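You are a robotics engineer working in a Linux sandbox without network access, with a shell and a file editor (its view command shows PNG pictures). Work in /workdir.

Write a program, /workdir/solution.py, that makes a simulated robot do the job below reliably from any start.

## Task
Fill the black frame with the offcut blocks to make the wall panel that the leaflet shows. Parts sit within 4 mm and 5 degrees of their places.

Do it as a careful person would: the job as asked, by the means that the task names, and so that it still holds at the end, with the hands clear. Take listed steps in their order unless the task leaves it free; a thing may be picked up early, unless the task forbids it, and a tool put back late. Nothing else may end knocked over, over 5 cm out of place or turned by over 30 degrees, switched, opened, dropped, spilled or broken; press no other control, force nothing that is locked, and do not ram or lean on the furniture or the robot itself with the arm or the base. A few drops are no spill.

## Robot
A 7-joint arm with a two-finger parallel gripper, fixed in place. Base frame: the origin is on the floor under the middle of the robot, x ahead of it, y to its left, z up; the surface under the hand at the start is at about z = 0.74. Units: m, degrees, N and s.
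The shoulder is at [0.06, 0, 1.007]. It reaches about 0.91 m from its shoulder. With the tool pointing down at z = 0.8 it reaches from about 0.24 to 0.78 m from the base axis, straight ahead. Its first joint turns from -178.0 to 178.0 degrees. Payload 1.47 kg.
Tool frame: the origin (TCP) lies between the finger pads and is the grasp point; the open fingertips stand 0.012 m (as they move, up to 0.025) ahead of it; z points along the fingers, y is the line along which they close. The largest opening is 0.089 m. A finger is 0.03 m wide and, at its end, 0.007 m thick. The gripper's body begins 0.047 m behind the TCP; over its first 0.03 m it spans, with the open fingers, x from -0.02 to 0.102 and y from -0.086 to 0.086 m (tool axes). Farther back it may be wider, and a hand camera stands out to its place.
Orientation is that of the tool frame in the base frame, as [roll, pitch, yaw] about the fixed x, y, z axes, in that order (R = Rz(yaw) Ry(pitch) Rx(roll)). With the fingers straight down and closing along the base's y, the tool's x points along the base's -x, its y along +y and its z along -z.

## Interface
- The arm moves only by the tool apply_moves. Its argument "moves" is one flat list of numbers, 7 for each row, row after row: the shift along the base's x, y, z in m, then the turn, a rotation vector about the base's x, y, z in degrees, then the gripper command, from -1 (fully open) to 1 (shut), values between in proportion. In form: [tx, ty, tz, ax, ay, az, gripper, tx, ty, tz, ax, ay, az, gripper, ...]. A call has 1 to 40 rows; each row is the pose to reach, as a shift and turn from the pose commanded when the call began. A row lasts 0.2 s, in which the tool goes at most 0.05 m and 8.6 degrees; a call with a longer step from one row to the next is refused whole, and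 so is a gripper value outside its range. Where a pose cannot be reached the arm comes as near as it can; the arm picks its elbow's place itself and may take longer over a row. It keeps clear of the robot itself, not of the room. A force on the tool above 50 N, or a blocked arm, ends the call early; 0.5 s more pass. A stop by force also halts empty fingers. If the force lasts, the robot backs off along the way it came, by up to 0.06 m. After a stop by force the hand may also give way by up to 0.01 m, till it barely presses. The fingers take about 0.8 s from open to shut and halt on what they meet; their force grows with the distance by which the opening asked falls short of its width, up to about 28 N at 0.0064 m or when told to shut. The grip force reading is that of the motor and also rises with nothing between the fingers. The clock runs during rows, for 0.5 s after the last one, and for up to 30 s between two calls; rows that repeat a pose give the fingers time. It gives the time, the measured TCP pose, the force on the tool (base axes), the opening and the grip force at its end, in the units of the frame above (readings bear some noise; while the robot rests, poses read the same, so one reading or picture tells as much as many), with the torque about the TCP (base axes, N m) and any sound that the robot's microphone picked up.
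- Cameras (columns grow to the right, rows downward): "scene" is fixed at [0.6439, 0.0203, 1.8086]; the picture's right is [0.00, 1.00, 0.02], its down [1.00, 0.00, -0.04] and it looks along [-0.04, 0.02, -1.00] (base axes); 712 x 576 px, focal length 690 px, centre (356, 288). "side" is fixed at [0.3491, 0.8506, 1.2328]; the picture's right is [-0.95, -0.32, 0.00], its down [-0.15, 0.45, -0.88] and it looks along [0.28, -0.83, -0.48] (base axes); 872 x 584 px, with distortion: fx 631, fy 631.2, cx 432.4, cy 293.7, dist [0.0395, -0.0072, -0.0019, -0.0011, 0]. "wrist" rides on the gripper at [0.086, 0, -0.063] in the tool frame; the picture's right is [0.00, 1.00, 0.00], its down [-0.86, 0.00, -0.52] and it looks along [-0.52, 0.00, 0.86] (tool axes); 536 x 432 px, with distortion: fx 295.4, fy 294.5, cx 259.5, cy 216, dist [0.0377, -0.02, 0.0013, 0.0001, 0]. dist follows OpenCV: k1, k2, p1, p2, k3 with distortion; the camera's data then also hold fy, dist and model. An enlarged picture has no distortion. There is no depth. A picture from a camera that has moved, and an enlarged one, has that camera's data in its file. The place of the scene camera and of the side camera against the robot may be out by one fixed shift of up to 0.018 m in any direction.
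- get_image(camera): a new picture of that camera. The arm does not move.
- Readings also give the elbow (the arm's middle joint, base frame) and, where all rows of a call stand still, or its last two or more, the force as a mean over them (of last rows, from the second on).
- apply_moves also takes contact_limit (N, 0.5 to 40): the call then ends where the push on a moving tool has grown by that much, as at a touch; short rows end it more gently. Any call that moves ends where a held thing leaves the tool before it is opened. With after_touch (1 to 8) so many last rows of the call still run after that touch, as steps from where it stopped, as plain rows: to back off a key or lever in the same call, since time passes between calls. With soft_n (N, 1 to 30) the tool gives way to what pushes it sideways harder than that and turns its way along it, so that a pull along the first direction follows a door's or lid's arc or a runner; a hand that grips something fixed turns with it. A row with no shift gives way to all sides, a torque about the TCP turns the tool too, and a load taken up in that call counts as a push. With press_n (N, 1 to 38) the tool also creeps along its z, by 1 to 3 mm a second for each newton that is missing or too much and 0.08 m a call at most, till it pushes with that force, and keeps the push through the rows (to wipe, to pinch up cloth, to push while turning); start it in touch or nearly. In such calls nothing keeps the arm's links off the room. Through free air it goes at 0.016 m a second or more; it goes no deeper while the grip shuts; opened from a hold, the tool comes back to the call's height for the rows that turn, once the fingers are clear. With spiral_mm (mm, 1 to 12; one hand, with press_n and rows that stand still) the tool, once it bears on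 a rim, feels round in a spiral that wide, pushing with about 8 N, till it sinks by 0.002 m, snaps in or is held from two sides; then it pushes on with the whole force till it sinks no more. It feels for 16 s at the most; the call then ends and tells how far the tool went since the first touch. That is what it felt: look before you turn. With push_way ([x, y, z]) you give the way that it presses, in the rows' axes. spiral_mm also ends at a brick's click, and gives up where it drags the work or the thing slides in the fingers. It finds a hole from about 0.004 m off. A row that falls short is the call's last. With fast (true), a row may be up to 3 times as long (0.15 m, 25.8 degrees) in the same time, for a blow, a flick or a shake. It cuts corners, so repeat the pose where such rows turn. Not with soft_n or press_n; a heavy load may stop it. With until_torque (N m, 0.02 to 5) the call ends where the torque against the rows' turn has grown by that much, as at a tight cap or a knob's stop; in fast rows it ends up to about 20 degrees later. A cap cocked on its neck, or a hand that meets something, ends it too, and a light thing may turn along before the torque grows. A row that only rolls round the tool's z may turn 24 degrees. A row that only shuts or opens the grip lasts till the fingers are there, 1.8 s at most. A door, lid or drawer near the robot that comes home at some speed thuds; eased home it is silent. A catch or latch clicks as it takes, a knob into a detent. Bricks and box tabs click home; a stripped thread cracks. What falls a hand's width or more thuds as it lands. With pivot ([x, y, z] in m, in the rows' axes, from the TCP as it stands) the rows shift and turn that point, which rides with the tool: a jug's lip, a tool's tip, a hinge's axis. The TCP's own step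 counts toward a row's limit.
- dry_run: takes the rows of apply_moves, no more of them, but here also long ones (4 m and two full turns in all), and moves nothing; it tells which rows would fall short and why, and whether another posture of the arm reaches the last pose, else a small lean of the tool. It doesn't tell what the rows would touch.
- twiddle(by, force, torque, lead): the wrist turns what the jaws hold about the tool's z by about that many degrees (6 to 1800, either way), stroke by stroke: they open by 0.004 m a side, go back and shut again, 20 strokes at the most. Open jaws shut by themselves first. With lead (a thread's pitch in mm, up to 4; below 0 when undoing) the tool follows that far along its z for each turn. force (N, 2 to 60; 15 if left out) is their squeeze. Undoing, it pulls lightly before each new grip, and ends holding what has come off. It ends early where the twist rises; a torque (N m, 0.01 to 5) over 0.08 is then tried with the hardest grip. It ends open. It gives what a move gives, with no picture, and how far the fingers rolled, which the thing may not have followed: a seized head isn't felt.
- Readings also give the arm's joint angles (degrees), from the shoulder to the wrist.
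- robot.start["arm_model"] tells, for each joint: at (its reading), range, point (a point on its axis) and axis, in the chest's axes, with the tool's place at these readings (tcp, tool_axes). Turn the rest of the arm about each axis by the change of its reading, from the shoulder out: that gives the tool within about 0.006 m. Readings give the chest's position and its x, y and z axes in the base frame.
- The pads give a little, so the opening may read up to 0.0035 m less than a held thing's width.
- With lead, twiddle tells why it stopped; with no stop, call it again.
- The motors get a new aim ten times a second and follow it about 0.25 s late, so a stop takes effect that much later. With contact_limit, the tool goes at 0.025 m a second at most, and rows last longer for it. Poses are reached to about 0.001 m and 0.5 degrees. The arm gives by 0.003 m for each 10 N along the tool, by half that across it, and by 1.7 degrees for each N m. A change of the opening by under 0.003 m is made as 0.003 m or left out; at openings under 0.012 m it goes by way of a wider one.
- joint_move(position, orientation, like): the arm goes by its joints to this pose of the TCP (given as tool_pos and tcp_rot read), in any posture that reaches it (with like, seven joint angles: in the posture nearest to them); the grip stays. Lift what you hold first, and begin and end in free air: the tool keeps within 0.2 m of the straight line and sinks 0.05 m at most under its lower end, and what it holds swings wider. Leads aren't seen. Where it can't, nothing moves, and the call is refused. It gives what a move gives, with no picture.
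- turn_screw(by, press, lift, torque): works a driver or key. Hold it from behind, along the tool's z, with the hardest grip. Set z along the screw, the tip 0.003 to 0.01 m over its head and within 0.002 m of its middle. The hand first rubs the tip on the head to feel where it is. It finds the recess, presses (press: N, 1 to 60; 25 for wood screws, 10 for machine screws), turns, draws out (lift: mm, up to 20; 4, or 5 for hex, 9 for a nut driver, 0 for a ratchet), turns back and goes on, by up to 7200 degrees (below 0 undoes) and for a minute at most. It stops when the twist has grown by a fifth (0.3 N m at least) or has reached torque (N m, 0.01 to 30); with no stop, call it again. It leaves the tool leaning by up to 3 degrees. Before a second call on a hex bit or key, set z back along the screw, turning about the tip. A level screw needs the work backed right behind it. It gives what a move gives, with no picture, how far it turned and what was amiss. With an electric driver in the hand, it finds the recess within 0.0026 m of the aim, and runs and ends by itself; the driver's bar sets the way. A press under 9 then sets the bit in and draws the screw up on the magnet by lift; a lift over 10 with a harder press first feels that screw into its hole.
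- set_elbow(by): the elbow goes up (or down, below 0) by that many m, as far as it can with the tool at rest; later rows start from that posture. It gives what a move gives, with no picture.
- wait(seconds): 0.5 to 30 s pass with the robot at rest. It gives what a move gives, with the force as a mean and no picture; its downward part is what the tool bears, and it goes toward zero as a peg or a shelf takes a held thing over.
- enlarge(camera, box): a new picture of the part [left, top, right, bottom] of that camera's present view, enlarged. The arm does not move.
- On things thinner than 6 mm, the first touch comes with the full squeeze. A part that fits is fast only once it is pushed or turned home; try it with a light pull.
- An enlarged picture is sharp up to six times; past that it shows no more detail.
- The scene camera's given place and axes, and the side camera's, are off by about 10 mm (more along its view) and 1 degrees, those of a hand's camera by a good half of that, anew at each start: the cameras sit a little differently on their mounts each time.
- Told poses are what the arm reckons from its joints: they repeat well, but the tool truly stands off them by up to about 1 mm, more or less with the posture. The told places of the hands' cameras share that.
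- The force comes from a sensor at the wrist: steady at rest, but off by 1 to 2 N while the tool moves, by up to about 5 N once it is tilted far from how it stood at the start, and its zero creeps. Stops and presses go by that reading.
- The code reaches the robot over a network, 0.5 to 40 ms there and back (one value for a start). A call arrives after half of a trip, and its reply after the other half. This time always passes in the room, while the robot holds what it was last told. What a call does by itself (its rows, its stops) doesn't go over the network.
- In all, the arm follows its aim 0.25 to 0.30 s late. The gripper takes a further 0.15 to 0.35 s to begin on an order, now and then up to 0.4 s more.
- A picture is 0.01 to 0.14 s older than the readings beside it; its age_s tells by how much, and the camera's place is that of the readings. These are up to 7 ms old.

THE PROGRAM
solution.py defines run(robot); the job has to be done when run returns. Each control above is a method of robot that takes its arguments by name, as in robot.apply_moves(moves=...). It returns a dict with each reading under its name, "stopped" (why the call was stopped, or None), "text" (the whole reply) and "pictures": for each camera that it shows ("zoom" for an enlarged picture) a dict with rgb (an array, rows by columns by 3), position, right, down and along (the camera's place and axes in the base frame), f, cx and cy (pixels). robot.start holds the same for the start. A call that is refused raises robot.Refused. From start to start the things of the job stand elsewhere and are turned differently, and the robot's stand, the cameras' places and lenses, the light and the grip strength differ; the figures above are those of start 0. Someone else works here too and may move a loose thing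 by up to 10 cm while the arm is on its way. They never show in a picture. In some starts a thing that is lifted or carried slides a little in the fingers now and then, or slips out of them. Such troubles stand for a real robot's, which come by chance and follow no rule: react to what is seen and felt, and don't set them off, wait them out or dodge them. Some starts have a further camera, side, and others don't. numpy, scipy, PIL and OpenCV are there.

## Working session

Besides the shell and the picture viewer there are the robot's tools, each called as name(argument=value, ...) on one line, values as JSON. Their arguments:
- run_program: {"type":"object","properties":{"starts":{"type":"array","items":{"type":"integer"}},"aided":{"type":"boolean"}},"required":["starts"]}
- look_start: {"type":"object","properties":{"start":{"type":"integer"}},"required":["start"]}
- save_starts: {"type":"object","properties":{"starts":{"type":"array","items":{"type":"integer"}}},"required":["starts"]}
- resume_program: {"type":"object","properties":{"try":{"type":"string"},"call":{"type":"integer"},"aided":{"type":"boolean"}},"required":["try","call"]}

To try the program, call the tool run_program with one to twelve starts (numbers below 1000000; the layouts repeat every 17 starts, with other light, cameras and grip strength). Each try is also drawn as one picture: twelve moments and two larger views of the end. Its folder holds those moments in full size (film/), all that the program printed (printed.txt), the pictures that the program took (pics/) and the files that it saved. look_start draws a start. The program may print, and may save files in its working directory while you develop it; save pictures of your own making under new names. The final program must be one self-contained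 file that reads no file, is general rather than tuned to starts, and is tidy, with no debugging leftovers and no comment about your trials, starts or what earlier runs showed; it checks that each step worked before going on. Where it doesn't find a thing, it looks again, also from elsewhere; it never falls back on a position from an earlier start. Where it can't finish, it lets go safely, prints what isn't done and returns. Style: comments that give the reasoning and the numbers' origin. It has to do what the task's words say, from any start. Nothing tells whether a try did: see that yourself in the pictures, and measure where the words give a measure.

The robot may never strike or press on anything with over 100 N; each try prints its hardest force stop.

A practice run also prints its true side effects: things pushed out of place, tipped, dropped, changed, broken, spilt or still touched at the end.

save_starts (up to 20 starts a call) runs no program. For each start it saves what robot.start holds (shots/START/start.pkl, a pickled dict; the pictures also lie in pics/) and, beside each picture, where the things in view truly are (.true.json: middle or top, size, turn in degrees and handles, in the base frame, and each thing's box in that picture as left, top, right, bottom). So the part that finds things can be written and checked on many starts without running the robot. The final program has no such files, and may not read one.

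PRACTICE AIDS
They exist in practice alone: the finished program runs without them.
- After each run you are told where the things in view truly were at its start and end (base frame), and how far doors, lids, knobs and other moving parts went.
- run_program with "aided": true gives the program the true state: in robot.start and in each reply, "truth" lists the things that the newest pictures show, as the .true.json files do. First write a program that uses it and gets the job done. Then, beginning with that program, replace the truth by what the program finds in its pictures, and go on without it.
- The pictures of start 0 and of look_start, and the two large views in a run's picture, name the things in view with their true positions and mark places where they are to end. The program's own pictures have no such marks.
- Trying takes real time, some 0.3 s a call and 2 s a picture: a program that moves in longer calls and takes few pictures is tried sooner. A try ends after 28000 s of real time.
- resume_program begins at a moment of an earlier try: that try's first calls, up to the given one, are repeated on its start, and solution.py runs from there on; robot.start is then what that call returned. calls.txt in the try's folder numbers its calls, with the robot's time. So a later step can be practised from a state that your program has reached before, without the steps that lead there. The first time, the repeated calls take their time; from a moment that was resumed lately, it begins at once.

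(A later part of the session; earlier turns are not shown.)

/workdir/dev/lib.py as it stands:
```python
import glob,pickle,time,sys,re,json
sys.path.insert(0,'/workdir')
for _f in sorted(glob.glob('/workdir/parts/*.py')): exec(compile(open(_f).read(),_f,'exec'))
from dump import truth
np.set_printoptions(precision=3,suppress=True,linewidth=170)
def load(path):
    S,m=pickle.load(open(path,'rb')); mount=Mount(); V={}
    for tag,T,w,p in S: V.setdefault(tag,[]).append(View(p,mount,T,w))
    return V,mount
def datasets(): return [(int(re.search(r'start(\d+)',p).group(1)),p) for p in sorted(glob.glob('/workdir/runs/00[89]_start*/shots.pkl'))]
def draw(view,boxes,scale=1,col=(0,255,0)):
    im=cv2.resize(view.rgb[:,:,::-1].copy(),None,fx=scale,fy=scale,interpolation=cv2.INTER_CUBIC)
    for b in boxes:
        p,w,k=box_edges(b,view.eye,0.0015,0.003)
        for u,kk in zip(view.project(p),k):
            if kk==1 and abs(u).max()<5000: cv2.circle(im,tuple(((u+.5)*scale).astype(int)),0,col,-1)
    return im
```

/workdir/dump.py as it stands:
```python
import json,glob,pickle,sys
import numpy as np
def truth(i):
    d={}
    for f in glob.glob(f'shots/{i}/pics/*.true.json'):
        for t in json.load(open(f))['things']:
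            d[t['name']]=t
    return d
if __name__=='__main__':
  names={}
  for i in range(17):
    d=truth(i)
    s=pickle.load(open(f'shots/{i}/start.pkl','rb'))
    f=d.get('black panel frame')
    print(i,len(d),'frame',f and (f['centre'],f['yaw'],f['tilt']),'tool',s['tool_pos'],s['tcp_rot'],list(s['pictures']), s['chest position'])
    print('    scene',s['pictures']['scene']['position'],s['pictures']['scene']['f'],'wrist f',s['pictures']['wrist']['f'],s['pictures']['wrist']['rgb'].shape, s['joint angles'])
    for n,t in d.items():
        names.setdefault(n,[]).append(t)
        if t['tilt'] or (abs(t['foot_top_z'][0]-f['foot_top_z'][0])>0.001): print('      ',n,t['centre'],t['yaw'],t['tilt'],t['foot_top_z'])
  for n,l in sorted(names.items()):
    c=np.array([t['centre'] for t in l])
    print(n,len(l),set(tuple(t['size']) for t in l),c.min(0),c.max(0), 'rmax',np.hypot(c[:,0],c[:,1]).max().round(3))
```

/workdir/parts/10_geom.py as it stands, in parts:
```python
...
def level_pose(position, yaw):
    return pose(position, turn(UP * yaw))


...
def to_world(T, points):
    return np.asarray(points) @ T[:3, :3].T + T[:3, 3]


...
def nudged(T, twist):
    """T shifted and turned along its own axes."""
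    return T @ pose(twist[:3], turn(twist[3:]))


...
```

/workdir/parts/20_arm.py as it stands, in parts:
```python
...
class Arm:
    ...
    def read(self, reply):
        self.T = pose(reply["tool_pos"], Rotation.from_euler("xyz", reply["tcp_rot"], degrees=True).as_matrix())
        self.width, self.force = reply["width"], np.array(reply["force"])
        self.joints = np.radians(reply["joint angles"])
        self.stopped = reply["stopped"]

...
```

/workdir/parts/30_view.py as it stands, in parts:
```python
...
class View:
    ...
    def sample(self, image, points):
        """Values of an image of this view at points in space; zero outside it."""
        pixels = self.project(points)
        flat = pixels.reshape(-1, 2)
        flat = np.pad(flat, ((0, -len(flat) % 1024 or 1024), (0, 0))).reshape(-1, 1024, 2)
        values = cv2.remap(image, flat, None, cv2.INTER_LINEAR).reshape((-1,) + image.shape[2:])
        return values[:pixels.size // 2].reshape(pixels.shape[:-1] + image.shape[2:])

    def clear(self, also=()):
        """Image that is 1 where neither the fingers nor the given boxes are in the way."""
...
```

```bash
cd /workdir; cat > dev/t4.py <<'E'
exec(open('dev/lib.py').read())
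np.set_printoptions(precision=2)
for n,p in datasets():
    V,mount=load(p); tr=truth(n)['black panel frame']
    T=level_pose(tr['centre'],np.radians(tr['yaw'])); T=nudged(T,[0,-.0125,0,0,0,0])
    print('start',n)
    for name,P in [('rim',[(s*.151,y,.008) for s in(-1,1) for y in (-.05,0,.05)]),('floor',[(x,y,0) for x in(-.1,0,.1) for y in (-.04,0,.04)]),('mat',[(s*.168,y,-.008) for s in(-1,1) for y in (-.05,0,.05)])]:
        vals=[]
        for v in V['survey']+V['frame']:
            X=to_world(T,P); ok=v.sample(v.clear(),X)>.99
            vals+=list(v.sample(cv2.GaussianBlur(v.tones,(0,0),1.5),X)[ok])
        vals=np.array(vals); print('  ',name,np.percentile(vals,[15,50,85],axis=0).T.ravel(),end='')
    print()
E
python3 dev/t4.py
```

```text
start 0
   rim [ 1.77  1.92  2.13 -0.19 -0.06 -0.03 -0.12 -0.07 -0.03]   floor [ 1.94  2.02  2.09 -0.05 -0.04 -0.03 -0.07 -0.06 -0.05]   mat [ 1.75  1.96  2.2  -0.22 -0.18 -0.05 -0.14 -0.11 -0.03]
start 10
   rim [ 1.91  1.99  2.1  -0.16 -0.02 -0.01 -0.11 -0.05 -0.03]   floor [ 2.08  2.13  2.17 -0.01 -0.01 -0.   -0.06 -0.05 -0.04]   mat [ 2.01  2.1   2.25 -0.18 -0.16 -0.12 -0.12 -0.11 -0.09]
start 11
   rim [ 1.85  1.97  2.08 -0.08 -0.05  0.1  -0.06 -0.05  0.28]   floor [ 2.04  2.09  2.13 -0.04 -0.04 -0.03 -0.03 -0.03 -0.02]   mat [ 1.86  2.01  2.12 -0.14 -0.05  0.12 -0.07 -0.03  0.32]
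start 13
   rim [ 1.59  1.76  1.86  0.01  0.02  0.03 -0.    0.01  0.03]   floor [1.89 1.97 2.03 0.03 0.03 0.04 0.01 0.01 0.03]   mat [ 1.75  1.86  2.07 -0.12 -0.07  0.02 -0.05 -0.01  0.03]
start 3
   rim [ 1.66  1.82  1.96 -0.06  0.02  0.04  0.03  0.05  0.07]   floor [1.86 1.92 1.97 0.03 0.04 0.05 0.06 0.06 0.07]   mat [ 1.72  1.87  2.02 -0.12 -0.09  0.01  0.    0.02  0.04]
start 4
   rim [ 1.73  1.8   1.88  0.01  0.02  0.04 -0.03 -0.01  0.  ]   floor [ 1.97  2.01  2.06  0.03  0.04  0.04 -0.01 -0.    0.  ]   mat [ 1.82  1.93  2.12 -0.13 -0.1   0.02 -0.07 -0.04 -0.  ]
start 6
   rim [ 1.94  2.06  2.12 -0.16 -0.03  0.08 -0.09 -0.07  0.18]   floor [ 2.08  2.12  2.15 -0.02 -0.02 -0.01 -0.05 -0.05 -0.04]   mat [ 1.96  2.11  2.17 -0.16  0.08  0.15 -0.08  0.11  0.29]
start 7
   rim [ 1.93  2.    2.08 -0.04 -0.    0.01 -0.01 -0.    0.01]   floor [2.13 2.17 2.21 0.02 0.02 0.03 0.02 0.03 0.03]   mat [ 2.02  2.13  2.26 -0.14 -0.13 -0.   -0.04 -0.03 -0.01]
start 9
   rim [1.63 1.71 1.87 0.   0.01 0.03 0.   0.02 0.03]   floor [1.77 1.83 1.96 0.03 0.04 0.05 0.03 0.04 0.05]   mat [ 1.64  1.83  2.01 -0.12 -0.05  0.02 -0.02  0.01  0.04]
```

```bash
cd /workdir; ls; ls parts dev runs; wc -l parts/* dev/*.py
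```

```text
dev
dump.py
parts
pics
runs
shots
solution.py
start0
dev:
cal.pkl
collect.py
kin.py
lib.py
m1.py
m2.py
t1.py
t2.py
t3.py
t4.py

parts:
00_head.py
10_geom.py
15_kit.py
20_arm.py
30_view.py
40_frame.py

runs:
002_start6
003_start0
004_start0
005_start0
006_start0
007_start1
008_start0
009_start10
009_start11
009_start13
009_start3
009_start4
009_start6
009_start7
009_start9
    6 parts/00_head.py
  101 parts/10_geom.py
   18 parts/15_kit.py
  176 parts/20_arm.py
  212 parts/30_view.py
   53 parts/40_frame.py
   38 dev/collect.py
   28 dev/kin.py
   17 dev/lib.py
   59 dev/m1.py
   25 dev/m2.py
   26 dev/t1.py
   11 dev/t2.py
   13 dev/t3.py
   13 dev/t4.py
  796 total
```

```bash
cd /workdir; cat parts/00_head.py parts/10_geom.py parts/15_kit.py parts/20_arm.py
```

```text
import itertools

import cv2
import numpy as np
from scipy import ndimage, optimize
from scipy.spatial.transform import Rotation

# ------------------------------------------------------------------ geometry

UP = np.array([0.0, 0.0, 1.0])
CORNERS = np.array(list(itertools.product((-1, 1), repeat=3)), float)


def turn(vector):
    """Rotation matrix of a rotation vector in radians."""
    return cv2.Rodrigues(np.asarray(vector, float))[0]


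def turn_of(matrix):
    return Rotation.from_matrix(matrix).as_rotvec()


def pose(position=(0, 0, 0), rotation=None):
    T = np.eye(4)
    T[:3, 3] = position
    if rotation is not None:
        T[:3, :3] = rotation
    return T


def level_pose(position, yaw):
    return pose(position, turn(UP * yaw))


def yaw_of(T):
    return np.arctan2(T[1, 0], T[0, 0])


def tilt_of(T):
    """Angle between a pose's z axis and the vertical, whichever way up."""
    return np.arccos(min(1.0, abs(T[2, 2])))


def wrap(angle, period=2 * np.pi):
    return (angle + period / 2) % period - period / 2


def unit(v):
    return v / np.maximum(np.linalg.norm(v, axis=-1, keepdims=True), 1e-12)


def to_world(T, points):
    return np.asarray(points) @ T[:3, :3].T + T[:3, 3]


def to_local(T, points):
    return (np.asarray(points) - T[:3, 3]) @ T[:3, :3]


def nudged(T, twist):
    """T shifted and turned along its own axes."""
    return T @ pose(twist[:3], turn(twist[3:]))


class Box:
    """A cuboid: the pose of its middle and its size along its own axes."""

    def __init__(self, T, size):
        self.T, self.size = T, np.array(size, float)

    @property
    def centre(self):
        return self.T[:3, 3]

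    def corners(self):
        return to_world(self.T, CORNERS * self.size / 2)

    def carried_by(self, T):
        return Box(T @ self.T, self.size)

    def distance(self, points):
        """Distance of points from the surface, below zero inside."""
        over = np.abs(to_local(self.T, points)) - self.size / 2
        return np.linalg.norm(np.maximum(over, 0), axis=-1) + np.minimum(over.max(axis=-1), 0)

    def hides(self, eye, points, margin):
        """Which sight lines from the eye to the points pass through the box."""
        a = to_local(self.T, eye)
        way = to_local(self.T, points) - a
        way = np.where(np.abs(way) < 1e-9, 1e-9, way)
        half = self.size / 2 + margin
        t0, t1 = (-half - a) / way, (half - a) / way
        enter, leave = np.minimum(t0, t1).max(axis=-1), np.maximum(t0, t1).min(axis=-1)
        return (enter < leave) & (enter < 1) & (leave > 0)

    def gap(self, other):
        """Widest separation along the 15 separating axes, below zero where the boxes overlap."""
        A, B = self.T[:3, :3].T, other.T[:3, :3].T
        crossed = np.cross(A[:, None], B[None]).reshape(9, 3)
        axes = np.vstack([A, B, unit(crossed[np.linalg.norm(crossed, axis=1) > 1e-3])])
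        spans = np.abs(axes @ A.T) @ self.size + np.abs(axes @ B.T) @ other.size
        return (np.abs(axes @ (other.centre - self.centre)) - spans / 2).max()


def box_between(low, high):
    low, high = np.array(low, float), np.array(high, float)
    return Box(pose((low + high) / 2), np.abs(high - low))


# ------------------------------------------------------------------ the kit

TABLE = 0.740            # height of the table, as the robot's description gives it
MAT = 0.012              # thickness of the green mat
UNIT = 0.024             # every length on the leaflet is a multiple of this
LENGTHS = (0.048, 0.072, 0.096, 0.120)
WIDTH = 0.036            # of every block
THIN, THICK = 0.017, 0.031   # blocks are within 1 mm of these
BEVEL = 0.0015           # on all edges of a block

# The frame's own axes: x along the rows (to the right on the leaflet), y toward the hanger.
FRAME_SIZE = np.array([0.314, 0.222, 0.016])
INSIDE = np.array([0.290, 0.198])   # 2 mm longer than a row
PITCH = 0.040            # from row to row: a 38 mm channel and a 2 mm rib
DEPTH = 0.007            # from the rim down to the floor
ROW_COUNT, ROW_UNITS = 5, 12


# ------------------------------------------------------------------ the arm

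WIDEST = 0.089           # largest opening
FINGER = 0.030           # width of a finger
ROW_STEP, ROW_TURN, ROWS = 0.04, np.radians(8), 40   # a little under the limits of a row


def tip_length(opening):
    """How far the fingertips stand ahead of the TCP.

    They swing on an arc: 25 mm at the most (near 18 mm opening) and 12 mm when fully open.
    """
    return 0.025 - 0.013 * ((opening - 0.018) / (WIDEST - 0.018)) ** 2


def finger_boxes(opening):
    """The fingers in the tool frame: 7 mm thick at their ends and thicker toward the knuckles."""
    tip, inner = tip_length(opening), opening / 2
    parts = ((0.008, tip - 0.005, tip), (0.014, tip - 0.040, tip - 0.005), (0.040, -0.050, tip - 0.040))
    return [box_between((-FINGER / 2, side * inner, back), (FINGER / 2, side * (inner + thick), front))
            for side in (-1, 1) for thick, back, front in parts]


def hand_boxes(opening):
    """Fingers, gripper body, hand camera with its bracket, and wrist in the tool frame."""
    return finger_boxes(opening) + [
        box_between((-0.025, -0.086, -0.080), (0.025, 0.086, -0.047)),
        box_between((-0.050, -0.070, -0.150), (0.045, 0.070, -0.080)),
        box_between((0.0, -0.020, -0.120), (0.104, 0.020, -0.047)),
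        box_between((-0.060, -0.060, -0.330), (0.060, 0.060, -0.150))]


def tool_down(position, heading):
    """Tool pose with the fingers straight down and its x (the camera's side) toward the heading."""
    return pose(position, turn(UP * heading) @ np.diag([1.0, -1.0, -1.0]))


def backed_off(T, distance):
    return nudged(T, (0, 0, -distance, 0, 0, 0))


def shifted(T, shift):
    return pose(T[:3, 3] + shift, T[:3, :3])


def azimuth(position):
    return np.arctan2(position[1], position[0])


def twist_and_lean(T):
    """A tool orientation as a turn from the radial direction and a lean from straight down.

    The turn is, but for its sign, the last joint's angle, so it must never pass 180 degrees.
    """
    axis = np.cross(-UP, T[:3, 2])
    lean = unit(axis) * np.arctan2(np.linalg.norm(axis), -T[2, 2])
    return wrap(yaw_of(turn(-lean) @ T[:3, :3]) - azimuth(T[:3, 3])), lean


def path_between(A, B, step=ROW_STEP):
    """Poses along the straight line from A to B, turning the way that the last joint allows."""
    (twist_a, lean_a), (twist_b, lean_b) = twist_and_lean(A), twist_and_lean(B)
    way = B[:3, 3] - A[:3, 3]
    count = max(1, int(np.ceil(np.linalg.norm(way) / step)))
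    while True:
        poses = []
        for s in np.arange(count + 1) / count:
            p = A[:3, 3] + s * way
            T = tool_down(p, azimuth(p) + twist_a + s * (twist_b - twist_a))
            poses.append(pose(p, turn(lean_a + s * (lean_b - lean_a)) @ T[:3, :3]))
        cosine = min((np.sum(a[:3, :3] * b[:3, :3]) - 1) / 2 for a, b in zip(poses, poses[1:]))
        if cosine >= np.cos(ROW_TURN):
            return poses[1:]
        count += 1 + count // 8


class Kinematics:
    """The arm's model, to tell beforehand which poses it reaches with room to spare."""

    # Joint ranges in degrees with the elbow up: short of the stops, of the stretched elbow
    # (joint 4 near 26) and of the straight wrist (joint 6 at 0).
    LOW = np.radians([-170, -110, -1, 32, -100, 25, -160])
    HIGH = np.radians([170, 112, 1, 178, 100, 150, 160])

    def __init__(self, start):
        model = start["arm_model"]
        chest = pose(start["chest position"], np.array(start["chest axes"]).T)
        self.at = np.radians(model["at"])
        self.points = to_world(chest, model["point"])
        self.axes = unit(np.array(model["axis"]) @ chest[:3, :3].T)
        self.tool = chest @ pose(model["tcp"], Rotation.from_matrix(np.array(model["tool_axes"]).T).as_matrix())

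    def forward(self, q):
        T, points, axes = np.eye(4), [], []
        for point, axis, angle in zip(self.points, self.axes, q - self.at):
            points.append(to_world(T, point))
            axes.append(T[:3, :3] @ axis)
            R = turn(axis * angle)
            T = T @ pose(point - R @ point, R)
        return T @ self.tool, np.array(points), np.array(axes)

    def solve(self, T):
        """Joint angles for a tool pose with the elbow up, or None."""
        q = np.array([azimuth(T[:3, 3]), 0.3, 0.0, 1.8, 0.0, 1.0, -twist_and_lean(T)[0]])
        for _ in range(40):
            now, points, axes = self.forward(q)
            error = np.r_[T[:3, 3] - now[:3, 3], 0.3 * turn_of(T[:3, :3] @ now[:3, :3].T)]
            if np.linalg.norm(error) < 3e-4:
                return q
            J = np.vstack([np.cross(axes, now[:3, 3] - points).T, 0.3 * axes.T])
            J[:, 2] = 0
            step = J.T @ np.linalg.solve(J @ J.T + 1e-5 * np.eye(6), error)
            moved = np.clip(q + step * min(1.0, 0.4 / np.abs(step).max()), self.LOW, self.HIGH)
            if np.abs(moved - q).max() < 1e-4:
                break
            q = moved
        return None


class Arm:
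    """Moves to absolute poses, and keeps the newest readings."""

    def __init__(self, robot):
        self.robot = robot
        self.kinematics = Kinematics(robot.start)
        self.read(robot.start)
        self.aim, self.samples = self.T.copy(), 1
        self.opening = WIDEST

    def read(self, reply):
        self.T = pose(reply["tool_pos"], Rotation.from_euler("xyz", reply["tcp_rot"], degrees=True).as_matrix())
        self.width, self.force = reply["width"], np.array(reply["force"])
        self.joints = np.radians(reply["joint angles"])
        self.stopped = reply["stopped"]

    def reaches(self, T):
        return self.kinematics.solve(T) is not None

    def follow(self, poses, **options):
        """Run through the poses; False if the arm stopped or fell short on the way."""
        for first in range(0, len(poses), ROWS):
            part = poses[first:first + ROWS]
            rows = [np.r_[T[:3, 3] - self.aim[:3, 3], np.degrees(turn_of(T[:3, :3] @ self.aim[:3, :3].T)),
                          1 - 2 * self.opening / WIDEST] for T in part]
            self.read(self.robot.apply_moves(moves=np.concatenate(rows).tolist(), **options))
            miss = np.linalg.inv(part[-1]) @ self.T
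            miss = np.r_[miss[:3, 3], turn_of(miss[:3, :3])]
            if self.stopped or np.linalg.norm(miss[:3]) > 0.004 or np.linalg.norm(miss[3:]) > 0.04:
                self.aim, self.samples = self.T.copy(), 1
                return False
            # Rows count from the commanded pose, which is never told.  The tool comes to rest
            # some 0.4 mm about it, so the mean of the last few misses keeps track of it.
            moved = np.linalg.norm(part[-1][:3, 3] - self.aim[:3, 3]) > 0.002
            self.samples = min(self.samples + moved, 6)
            self.aim = nudged(part[-1], miss * moved / self.samples)
        return True

    def move(self, *goals, step=ROW_STEP, rest=0, **options):
        """Go through the goals on straight lines, and stay at the last for so many rows."""
        poses = [self.aim]
        for goal in goals:
            poses += path_between(poses[-1], goal, step)
        return self.follow(poses[1:] + poses[-1:] * rest, **options)

    def set_opening(self, opening):
        self.opening = float(np.clip(opening, 0, WIDEST))
        self.follow([self.aim] * 3)

    def unwind(self, T):
        """Go by the joints to a pose in free air, into the elbow-up posture that all plans assume."""
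        angles = Rotation.from_matrix(T[:3, :3]).as_euler("xyz", degrees=True)
        self.read(self.robot.joint_move(position=T[:3, 3].tolist(), orientation=angles.tolist(),
                                        like=np.degrees(self.kinematics.solve(T)).tolist()))
        self.aim, self.samples = self.T.copy(), 1
```

```bash
cd /workdir; cat parts/30_view.py parts/40_frame.py
```

```text
# ------------------------------------------------------------------ pictures and edges

class Mount:
    """How the hand camera truly sits, against its told place."""

    def __init__(self):
        self.error = np.zeros(6)


class View:
    """One picture of the hand camera, free of distortion, with the place it was taken from."""

    def __init__(self, picture, mount, tool, opening, held=None):
        self.rgb, self.mount, self.tool = picture["rgb"], mount, tool
        axes = np.column_stack([picture["right"], picture["down"], picture["along"]])
        self.told = pose(picture["position"], Rotation.from_matrix(axes).as_matrix())
        self.f = picture["f"]
        self.middle = np.array([picture["cx"], picture["cy"]]) - 0.5   # OpenCV counts from a pixel's middle
        self.fingers = [box.carried_by(tool) for box in finger_boxes(opening)]
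        self.held = [] if held is None else [held.carried_by(tool)]
        # Logarithms make contrasts the same in sun and shade.  Hue changes only where one material
        # ends, while brightness also changes at shadows and grain, so hue counts for more.
        r, g, b = cv2.split(np.log(self.rgb.astype(np.float32) + 12))
        self.tones = cv2.merge([(r + g + b) * 0.15, r - g, (r + g - 2 * b) * 0.5])

    @property
    def camera(self):
        return nudged(self.told, self.mount.error)

    @property
    def eye(self):
        return self.camera[:3, 3]

    def project(self, points):
        local = to_local(self.camera, points)
        return (local[..., :2] / np.maximum(local[..., 2:], 1e-3) * self.f + self.middle).astype(np.float32)

    def sample(self, image, points):
        """Values of an image of this view at points in space; zero outside it."""
        pixels = self.project(points)
        flat = pixels.reshape(-1, 2)
        flat = np.pad(flat, ((0, -len(flat) % 1024 or 1024), (0, 0))).reshape(-1, 1024, 2)
        values = cv2.remap(image, flat, None, cv2.INTER_LINEAR).reshape((-1,) + image.shape[2:])
        return values[:pixels.size // 2].reshape(pixels.shape[:-1] + image.shape[2:])

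    def clear(self, also=()):
        """Image that is 1 where neither the fingers nor the given boxes are in the way."""
        mask = np.zeros(self.rgb.shape[:2], np.float32)
        mask[3:-3, 3:-3] = 1
        for box in self.fingers + list(also):
            outline = self.project(Box(box.T, box.size + 0.006).corners())
            cv2.fillConvexPoly(mask, cv2.convexHull(outline.clip(-3e4, 3e4).astype(np.int32)), 0)
        return mask


class Ground:
    """A level grid over a part of the table, to lay the views over each other as seen from above."""

    def __init__(self, low, high, step):
        self.low, self.step = np.array(low[:2], float), step
        self.x, self.y = np.meshgrid(*(np.arange(a, b, step) for a, b in zip(low[:2], high[:2])))

    def points(self, z):
        return np.dstack([self.x, self.y, np.full_like(self.x, z)])

    def layers(self, views, z):
        """For each view its tones on the level z, and where it shows them."""
        points = self.points(z)
        for view in views:
            seen = view.sample(view.clear(view.held), points) > 0.99
            if seen.any():
                pixel = (view.eye[2] - z) / view.f
                yield view.sample(cv2.GaussianBlur(view.tones, (0, 0), 0.5 * self.step / pixel), points), seen

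    def edge_field(self, views, z):
        """Edges that lie on the level z, as complex numbers with twice the angle of their normal.

        An edge on another level falls on a different spot in each view, and fades in the mean.
        """
        total, count = np.zeros(self.x.shape, np.complex64), np.zeros(self.x.shape, np.float32)
        for tones, seen in self.layers(views, z):
            slope = (cv2.Sobel(tones, cv2.CV_32F, 1, 0) + 1j * cv2.Sobel(tones, cv2.CV_32F, 0, 1)) / 8
            field = (slope ** 2).sum(axis=2)
            seen = ndimage.binary_erosion(seen, iterations=2)
            total += seen * field / (np.abs(field) + 0.02 ** 2)   # 0.02 a step: clear of the grain
            count += seen
        return total / (count + 0.3)

    def rectangles(self, field, sizes, least, turns=45):
        """Where rectangles of these sizes have edges on all four sides: (score, size, xy, yaw)."""
        rows, columns = field.shape
        side = int(np.hypot(rows, columns)) + 2
        best = np.zeros((len(sizes), rows, columns), np.float32)
        yaws = np.zeros_like(best)
        for yaw in np.arange(turns) * np.pi / turns:
            to_turned = cv2.getRotationMatrix2D((columns / 2, rows / 2), np.degrees(yaw), 1)
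            to_turned[:, 2] += (side - columns) / 2, (side - rows) / 2
            ends = cv2.warpAffine((field * np.exp(-2j * yaw)).real.astype(np.float32), to_turned, (side, side))
            for k, size in enumerate(sizes):
                length, width = np.array(size) / self.step
                along = cv2.blur(-ends, (int(length * 0.45) * 2 + 1, 1))
                across = cv2.blur(ends, (1, int(width * 0.4) * 2 + 1))
                sides = [np.roll(along, s * round(width / 2), 0) for s in (-1, 1)]
                sides += [np.roll(across, s * round(length / 2), 1) for s in (-1, 1)]
                score = 0.6 * np.minimum.reduce(sides) + 0.1 * sum(sides)   # the weakest side counts most
                score = cv2.warpAffine(score, to_turned, (columns, rows),
                                       flags=cv2.INTER_LINEAR | cv2.WARP_INVERSE_MAP)
                yaws[k][score > best[k]] = yaw
                best[k] = np.maximum(best[k], score)
        peaks = (best > least) & (best == ndimage.maximum_filter(best, (1, 9, 9)))
        found = [(best[k, i, j], sizes[k], self.low + np.array([j, i]) * self.step, yaws[k, i, j])
                 for k, i, j in np.argwhere(peaks)]
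        return sorted(found, key=lambda item: -item[0])


def box_edges(box, eye, bevel, spacing=0.008):
    """Sample points on the edges of a bevelled box that can be seen from the eye.

    Gives points, directions and weights in the base frame.  The outline weighs most; of the edges
    inside it, each of the bevel's two borders may or may not show, depending on the light.
    """
    half, seen_from = box.size / 2, to_local(box.T, eye)
    points, ways, weights = [], [], []
    for k in range(3):
        i, j = (k + 1) % 3, (k + 2) % 3
        count = max(1, int((box.size[k] - 0.005) / spacing))
        spots = (np.arange(count) - (count - 1) / 2) * (box.size[k] - 0.005) / count
        for si, sj in itertools.product((-1, 1), repeat=2):
            over_i, over_j = si * seen_from[i] - half[i], sj * seen_from[j] - half[j]
            slope_shows = over_i + over_j + bevel > 0
            for face_shows, inset in ((over_i > 0, (0, bevel)), (over_j > 0, (bevel, 0))):
                if face_shows or slope_shows:
                    p = np.zeros((count, 3))
                    p[:, k], p[:, i], p[:, j] = spots, si * (half[i] - inset[0]), sj * (half[j] - inset[1])
                    points.append(p)
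                    ways.append(np.tile(box.T[:3, k], (count, 1)))
                    weights.append(np.full(count, 1.0 if face_shows != slope_shows else INNER))
    return to_world(box.T, np.vstack(points)), np.vstack(ways), np.concatenate(weights)


INNER = 0.15   # weight of an edge inside the outline


class Edges:
    """Where the picture shows the expected edges: how far each lies off, along its normal, in m."""

    def __init__(self, view, points, ways, weights, reach, others=()):
        eye = view.eye
        keep = view.sample(view.clear(), points) > 0.99
        for box in others:
            if keep.any():
                keep &= ~box.hides(eye, points, 0.001)
        self.view, self.points, ways, self.prior = view, points[keep], ways[keep], weights[keep]
        self.normals = unit(np.cross(self.points - eye, ways))
        pixel = np.linalg.norm(self.points - eye, axis=1) / view.f
        self.noise = np.hypot(0.0002, 0.4 * pixel)   # 0.2 mm for the told pose and the model's shape
        self.offset = self.strength = np.zeros(len(self.points))
        if not keep.any():
            return
        span = max(1.3 * reach, 3 * np.median(pixel))
        across = np.linspace(-span, span, 41)
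        strips = (self.points[:, None, None] + self.normals[:, None, None] * across[:, None, None]
                  + ways[:, None, None] * np.linspace(-0.003, 0.003, 7)[:, None])
        pixels = view.project(strips).clip(0, np.array(view.rgb.shape[1::-1], np.float32) - 1)
        profiles = cv2.remap(view.tones, pixels.reshape(len(pixels), -1, 2), None, cv2.INTER_LINEAR)
        profiles = profiles.reshape(len(pixels), 41, 7, 3).mean(axis=2)
        blur = max(1.5, 0.8 * np.median(pixel) / (span / 20))
        slope = np.linalg.norm(ndimage.gaussian_filter1d(profiles, blur, axis=1, order=1, mode="nearest"), axis=2)
        slope *= 2.5 * np.hypot(blur, np.median(pixel) / (span / 20))   # now about the height of the step
        before, at, after = slope[:, :-2], slope[:, 1:-1], slope[:, 2:]
        merit = np.sqrt(at) * ((at >= before) & (at > after)) * np.exp(-0.5 * (across[1:-1] / reach) ** 2)
        pick = np.arange(len(merit)), merit.argmax(axis=1)
        before, at, after = before[pick], at[pick], after[pick]
        between = 0.5 * (before - after) / np.minimum(before - 2 * at + after, -1e-9)
        self.offset = across[1:-1][pick[1]] + between.clip(-0.5, 0.5) * span / 20
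        self.strength = (merit[pick] > 0) * at ** 2 / (at ** 2 + 0.05 ** 2)   # a step of 0.05 is a faint edge

    def by_motion(self, T):
        """How each edge shifts when a thing at T moves along and about its own axes."""
        normals = self.normals @ T[:3, :3]
        return np.hstack([normals, np.cross(to_local(T, self.points), normals)])

    def hits(self, tolerance):
        """How well each expected edge is borne out, from 0 to 1."""
        return self.strength * np.exp(-0.5 * (self.offset / np.hypot(tolerance, self.noise)) ** 2)


def robust_step(edges, jacobians, reach, spread, now):
    """The change of the unknowns that lays most edges on their places.

    The unknowns stand at 'now' and are expected within 'spread' of zero.  Edges that
    disagree with the rest (shadows, neighbours, grain) lose their weight round by round.
    """
    J = np.vstack(jacobians)
    offset, noise = (np.concatenate([getattr(e, name) for e in edges]) for name in ("offset", "noise"))
    noise = np.hypot(noise, reach / 4)
    base = np.concatenate([e.prior * e.strength for e in edges]) / noise ** 2 / 4   # neighbours err alike
    stiffness = 1 / np.asarray(spread, float) ** 2
    weight = base
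    for _ in range(6):
        information = J.T @ (J * weight[:, None]) + np.diag(stiffness)
        step = np.linalg.solve(information, J.T @ (weight * offset) - stiffness * now)
        weight = base / (1 + ((offset - J @ step) / noise) ** 2) ** 2
    return step, np.sqrt(np.diag(np.linalg.inv(information)))


def agreement(edges, tolerance):
    """The share of the expected edges that the pictures show, and how many were looked for."""
    expected = sum(e.prior.sum() for e in edges)
    return sum(e.prior @ e.hits(tolerance) for e in edges) / max(expected, 1e-9), expected


# ------------------------------------------------------------------ the frame

def frame_edges(frame, eye):
    """The frame's outline, and the rim's inner edge where it stands against the floor."""
    points, ways, weights = box_edges(frame, eye, 0.0005, 0.010)
    local = to_local(frame.T, points)
    keep = (weights == 1) & (np.abs(local[:, 0]) > 0.025)   # the hanger hides the middle of one side
    return points[keep], ways[keep], weights[keep]


def fit_frame(views, frame, reaches, others=(), calibrate=False, height=1e-5):
    """Lay the frame on its edges in the views; with calibrate, find the camera's mount as well.

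    Gives the frame, the share of its outline that shows, and how sure its x, y and turn are.
    """
    mount, total = views[0].mount, np.zeros(6)
    spread = [0.02, 0.02, height, 1e-5, 1e-5, 0.1]
    spread += [0.008, 0.008, 0.012, 0.01, 0.01, 0.01] if calibrate else [1e-6] * 6   # as the robot's data say

    def measure(reach):
        return [Edges(v, *frame_edges(frame, v.eye), reach, list(others) + v.held) for v in views]

    for reach in reaches:
        edges = measure(reach)
        jacobians = [np.hstack([e.by_motion(frame.T), -e.by_motion(e.view.camera)]) for e in edges]
        step, doubt = robust_step(edges, jacobians, reach, spread, np.r_[total, mount.error * calibrate])
        frame, total = Box(nudged(frame.T, step[:6]), frame.size), total + step[:6]
        mount.error = mount.error + step[6:] * calibrate
    return frame, agreement(measure(0.0015), 0.0006)[0], doubt[[0, 1, 5]]


def search_frame(views, low, high, mat_z):
    """Candidates for the frame within an area, the best first."""
    ground = Ground(low, high, 0.004)
    field = ground.edge_field(views, mat_z + FRAME_SIZE[2] * 0.75)
    found = ground.rectangles(field, [FRAME_SIZE[:2]], 0.1, turns=120)
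    return [Box(level_pose((*xy, mat_z + FRAME_SIZE[2] / 2), yaw), FRAME_SIZE) for _, _, xy, yaw in found[:4]]


def hanger_side(views, frame):
    """Above zero where the brass hanger is on the frame's +y side, below zero on its -y side."""
    spots = np.array([(x, 0.111 + y, -0.006) for x in (-0.010, -0.007, 0.007, 0.010) for y in (0.006, 0.009, 0.012)])
    yellow = []
    for side in (1, -1):
        values = []
        for view in views:
            tab, beside = (to_world(frame.T, (spots + (dx, 0, 0)) * (1, side, 1)) for dx in (0, 0.04))
            if view.sample(view.clear(view.held), np.vstack([tab, beside])).min() > 0.99:
                values.append(np.median(view.sample(view.tones, tab) - view.sample(view.tones, beside), axis=0)[1:].sum())
        yellow.append(np.median(values) if values else 0.0)
    return yellow[0] - yellow[1]
```

```bash
cd /workdir; cat dev/lib.py dev/collect.py dev/t3.py dump.py
```

```text
import glob,pickle,time,sys,re,json
sys.path.insert(0,'/workdir')
for _f in sorted(glob.glob('/workdir/parts/*.py')): exec(compile(open(_f).read(),_f,'exec'))
from dump import truth
np.set_printoptions(precision=3,suppress=True,linewidth=170)
def load(path):
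    S,m=pickle.load(open(path,'rb')); mount=Mount(); V={}
    for tag,T,w,p in S: V.setdefault(tag,[]).append(View(p,mount,T,w))
    return V,mount
def datasets(): return [(int(re.search(r'start(\d+)',p).group(1)),p) for p in sorted(glob.glob('/workdir/runs/00[89]_start*/shots.pkl'))]
def draw(view,boxes,scale=1,col=(0,255,0)):
    im=cv2.resize(view.rgb[:,:,::-1].copy(),None,fx=scale,fy=scale,interpolation=cv2.INTER_CUBIC)
    for b in boxes:
        p,w,k=box_edges(b,view.eye,0.0015,0.003)
        for u,kk in zip(view.project(p),k):
            if kk==1 and abs(u).max()<5000: cv2.circle(im,tuple(((u+.5)*scale).astype(int)),0,col,-1)
    return im

import pickle
def run(robot):
    arm=Arm(robot)
    p=robot.start['pictures']['wrist']
    C=pose(p['position'],Rotation.from_matrix(np.column_stack([p['right'],p['down'],p['along']])).as_matrix())
    mount=np.linalg.inv(arm.T)@C
    shots=[]
    def pic(tag,box=(0,0,536,432),cam='wrist'):
        r=robot.enlarge(camera=cam,box=list(box))
        shots.append((tag,arm.T.copy(),arm.width,dict(r['pictures']['zoom'])))
    def look_pose(eye,target,heading):
        d=unit(np.array(target)-eye); h=np.array([np.cos(heading),np.sin(heading),0])
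        right=unit(np.cross(d,h)); R=np.column_stack([right,np.cross(d,right),d])@turn([-np.radians(14),0,0])
        return pose(eye,R)@np.linalg.inv(mount)
    def look(tag,eye,target,heading):
        eye=np.array(eye,float)
        for k in range(15):
            T=look_pose(eye,target,heading)
            if arm.reaches(T): break
            r=np.hypot(*eye[:2]); eye[:2]*=1-np.sign(r-.5)*0.02/r
        ok=arm.move(T,rest=1)
        if not ok or k: print(tag,k,ok,T[:3,3].round(3),np.degrees(arm.joints).round(0),arm.stopped)
        if abs(arm.joints[2])>np.radians(33):
            j=arm.joints[2]; arm.read(robot.set_elbow(by=0.2)); print('elbow',round(np.degrees(j)),round(np.degrees(arm.joints[2])),((arm.T[:3,3]-T[:3,3])*1000).round(1))
        pic(tag)
    arm.unwind(tool_down([.45,0,1.08],0))
    look('over',[.55,-.15,1.25],[.55,-.15,.75],0)
    look('over',[.55,.2,1.25],[.55,.2,.75],0)
    f=[t for t in robot.start['truth'] if 'frame' in t['name']][0]
    c=np.array([f['centre'][0]-.012,f['centre'][1],.76])
    for dx,ys in ((-.11,(.39,.13,-.13,-.39)),(.11,(-.39,-.13,.13,.39))):
        for y in ys: look('survey',c+[dx,y,.33],c+[dx,y,0],0)
    for e,t,h in [((-.02,.16,.17),(0,.10,0),90),((.0,.0,.30),(0,.08,0),90),((.06,0,.2),(-.03,0,0),0),((0,0,.30),(0,-.08,0),-90),((-.02,-.16,.17),(0,-.10,0),-90)]:
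        look('frame',c+e,c+t,np.radians(h))
    look('leaflet',c+[-.08,-.05,.36],c+[.27,0,.11],np.radians(-150))
    look('leaflet',c+[-.05,-.05,.40],c+[.27,0,.11],np.radians(-90))
    pickle.dump((shots,mount),open('shots.pkl','wb'))
exec(open('dev/lib.py').read())
out={}
for n,p in datasets():
    V,mount=load(p); t=time.time()
    c=search_frame(V['over'],(.2,-.5),(.95,.55),.752); t1=time.time()-t
    views=V['frame']+V['survey']+V['over']
    f,a,d=fit_frame(views,c[0],[.012,.008,.005,.003,.002,.0015,.001,.001],calibrate=True,height=0.004)
    h=hanger_side(views,f)
    if h<0: f=Box(nudged(f.T,[0,0,0,0,0,np.pi]),f.size)
    tr=truth(n)['black panel frame']
    print(n,'%.1fs %.1fs'%(t1,time.time()-t),len(c),'err',(to_world(f.T,[0,.0125,0])-tr['centre'])*1000,round(np.degrees(yaw_of(f.T)),2),tr['yaw'],'agree %.2f'%a,'h %.2f'%h,mount.error[:3]*1000,np.degrees(mount.error[3:]))
    out[n]=(f.T,mount.error)
pickle.dump(out,open('dev/cal.pkl','wb'))
import json,glob,pickle,sys
import numpy as np
def truth(i):
    d={}
    for f in glob.glob(f'shots/{i}/pics/*.true.json'):
        for t in json.load(open(f))['things']:
            d[t['name']]=t
    return d
if __name__=='__main__':
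  names={}
  for i in range(17):
    d=truth(i)
    s=pickle.load(open(f'shots/{i}/start.pkl','rb'))
    f=d.get('black panel frame')
    print(i,len(d),'frame',f and (f['centre'],f['yaw'],f['tilt']),'tool',s['tool_pos'],s['tcp_rot'],list(s['pictures']), s['chest position'])
    print('    scene',s['pictures']['scene']['position'],s['pictures']['scene']['f'],'wrist f',s['pictures']['wrist']['f'],s['pictures']['wrist']['rgb'].shape, s['joint angles'])
    for n,t in d.items():
        names.setdefault(n,[]).append(t)
        if t['tilt'] or (abs(t['foot_top_z'][0]-f['foot_top_z'][0])>0.001): print('      ',n,t['centre'],t['yaw'],t['tilt'],t['foot_top_z'])
  for n,l in sorted(names.items()):
    c=np.array([t['centre'] for t in l])
    print(n,len(l),set(tuple(t['size']) for t in l),c.min(0),c.max(0), 'rmax',np.hypot(c[:,0],c[:,1]).max().round(3))
```

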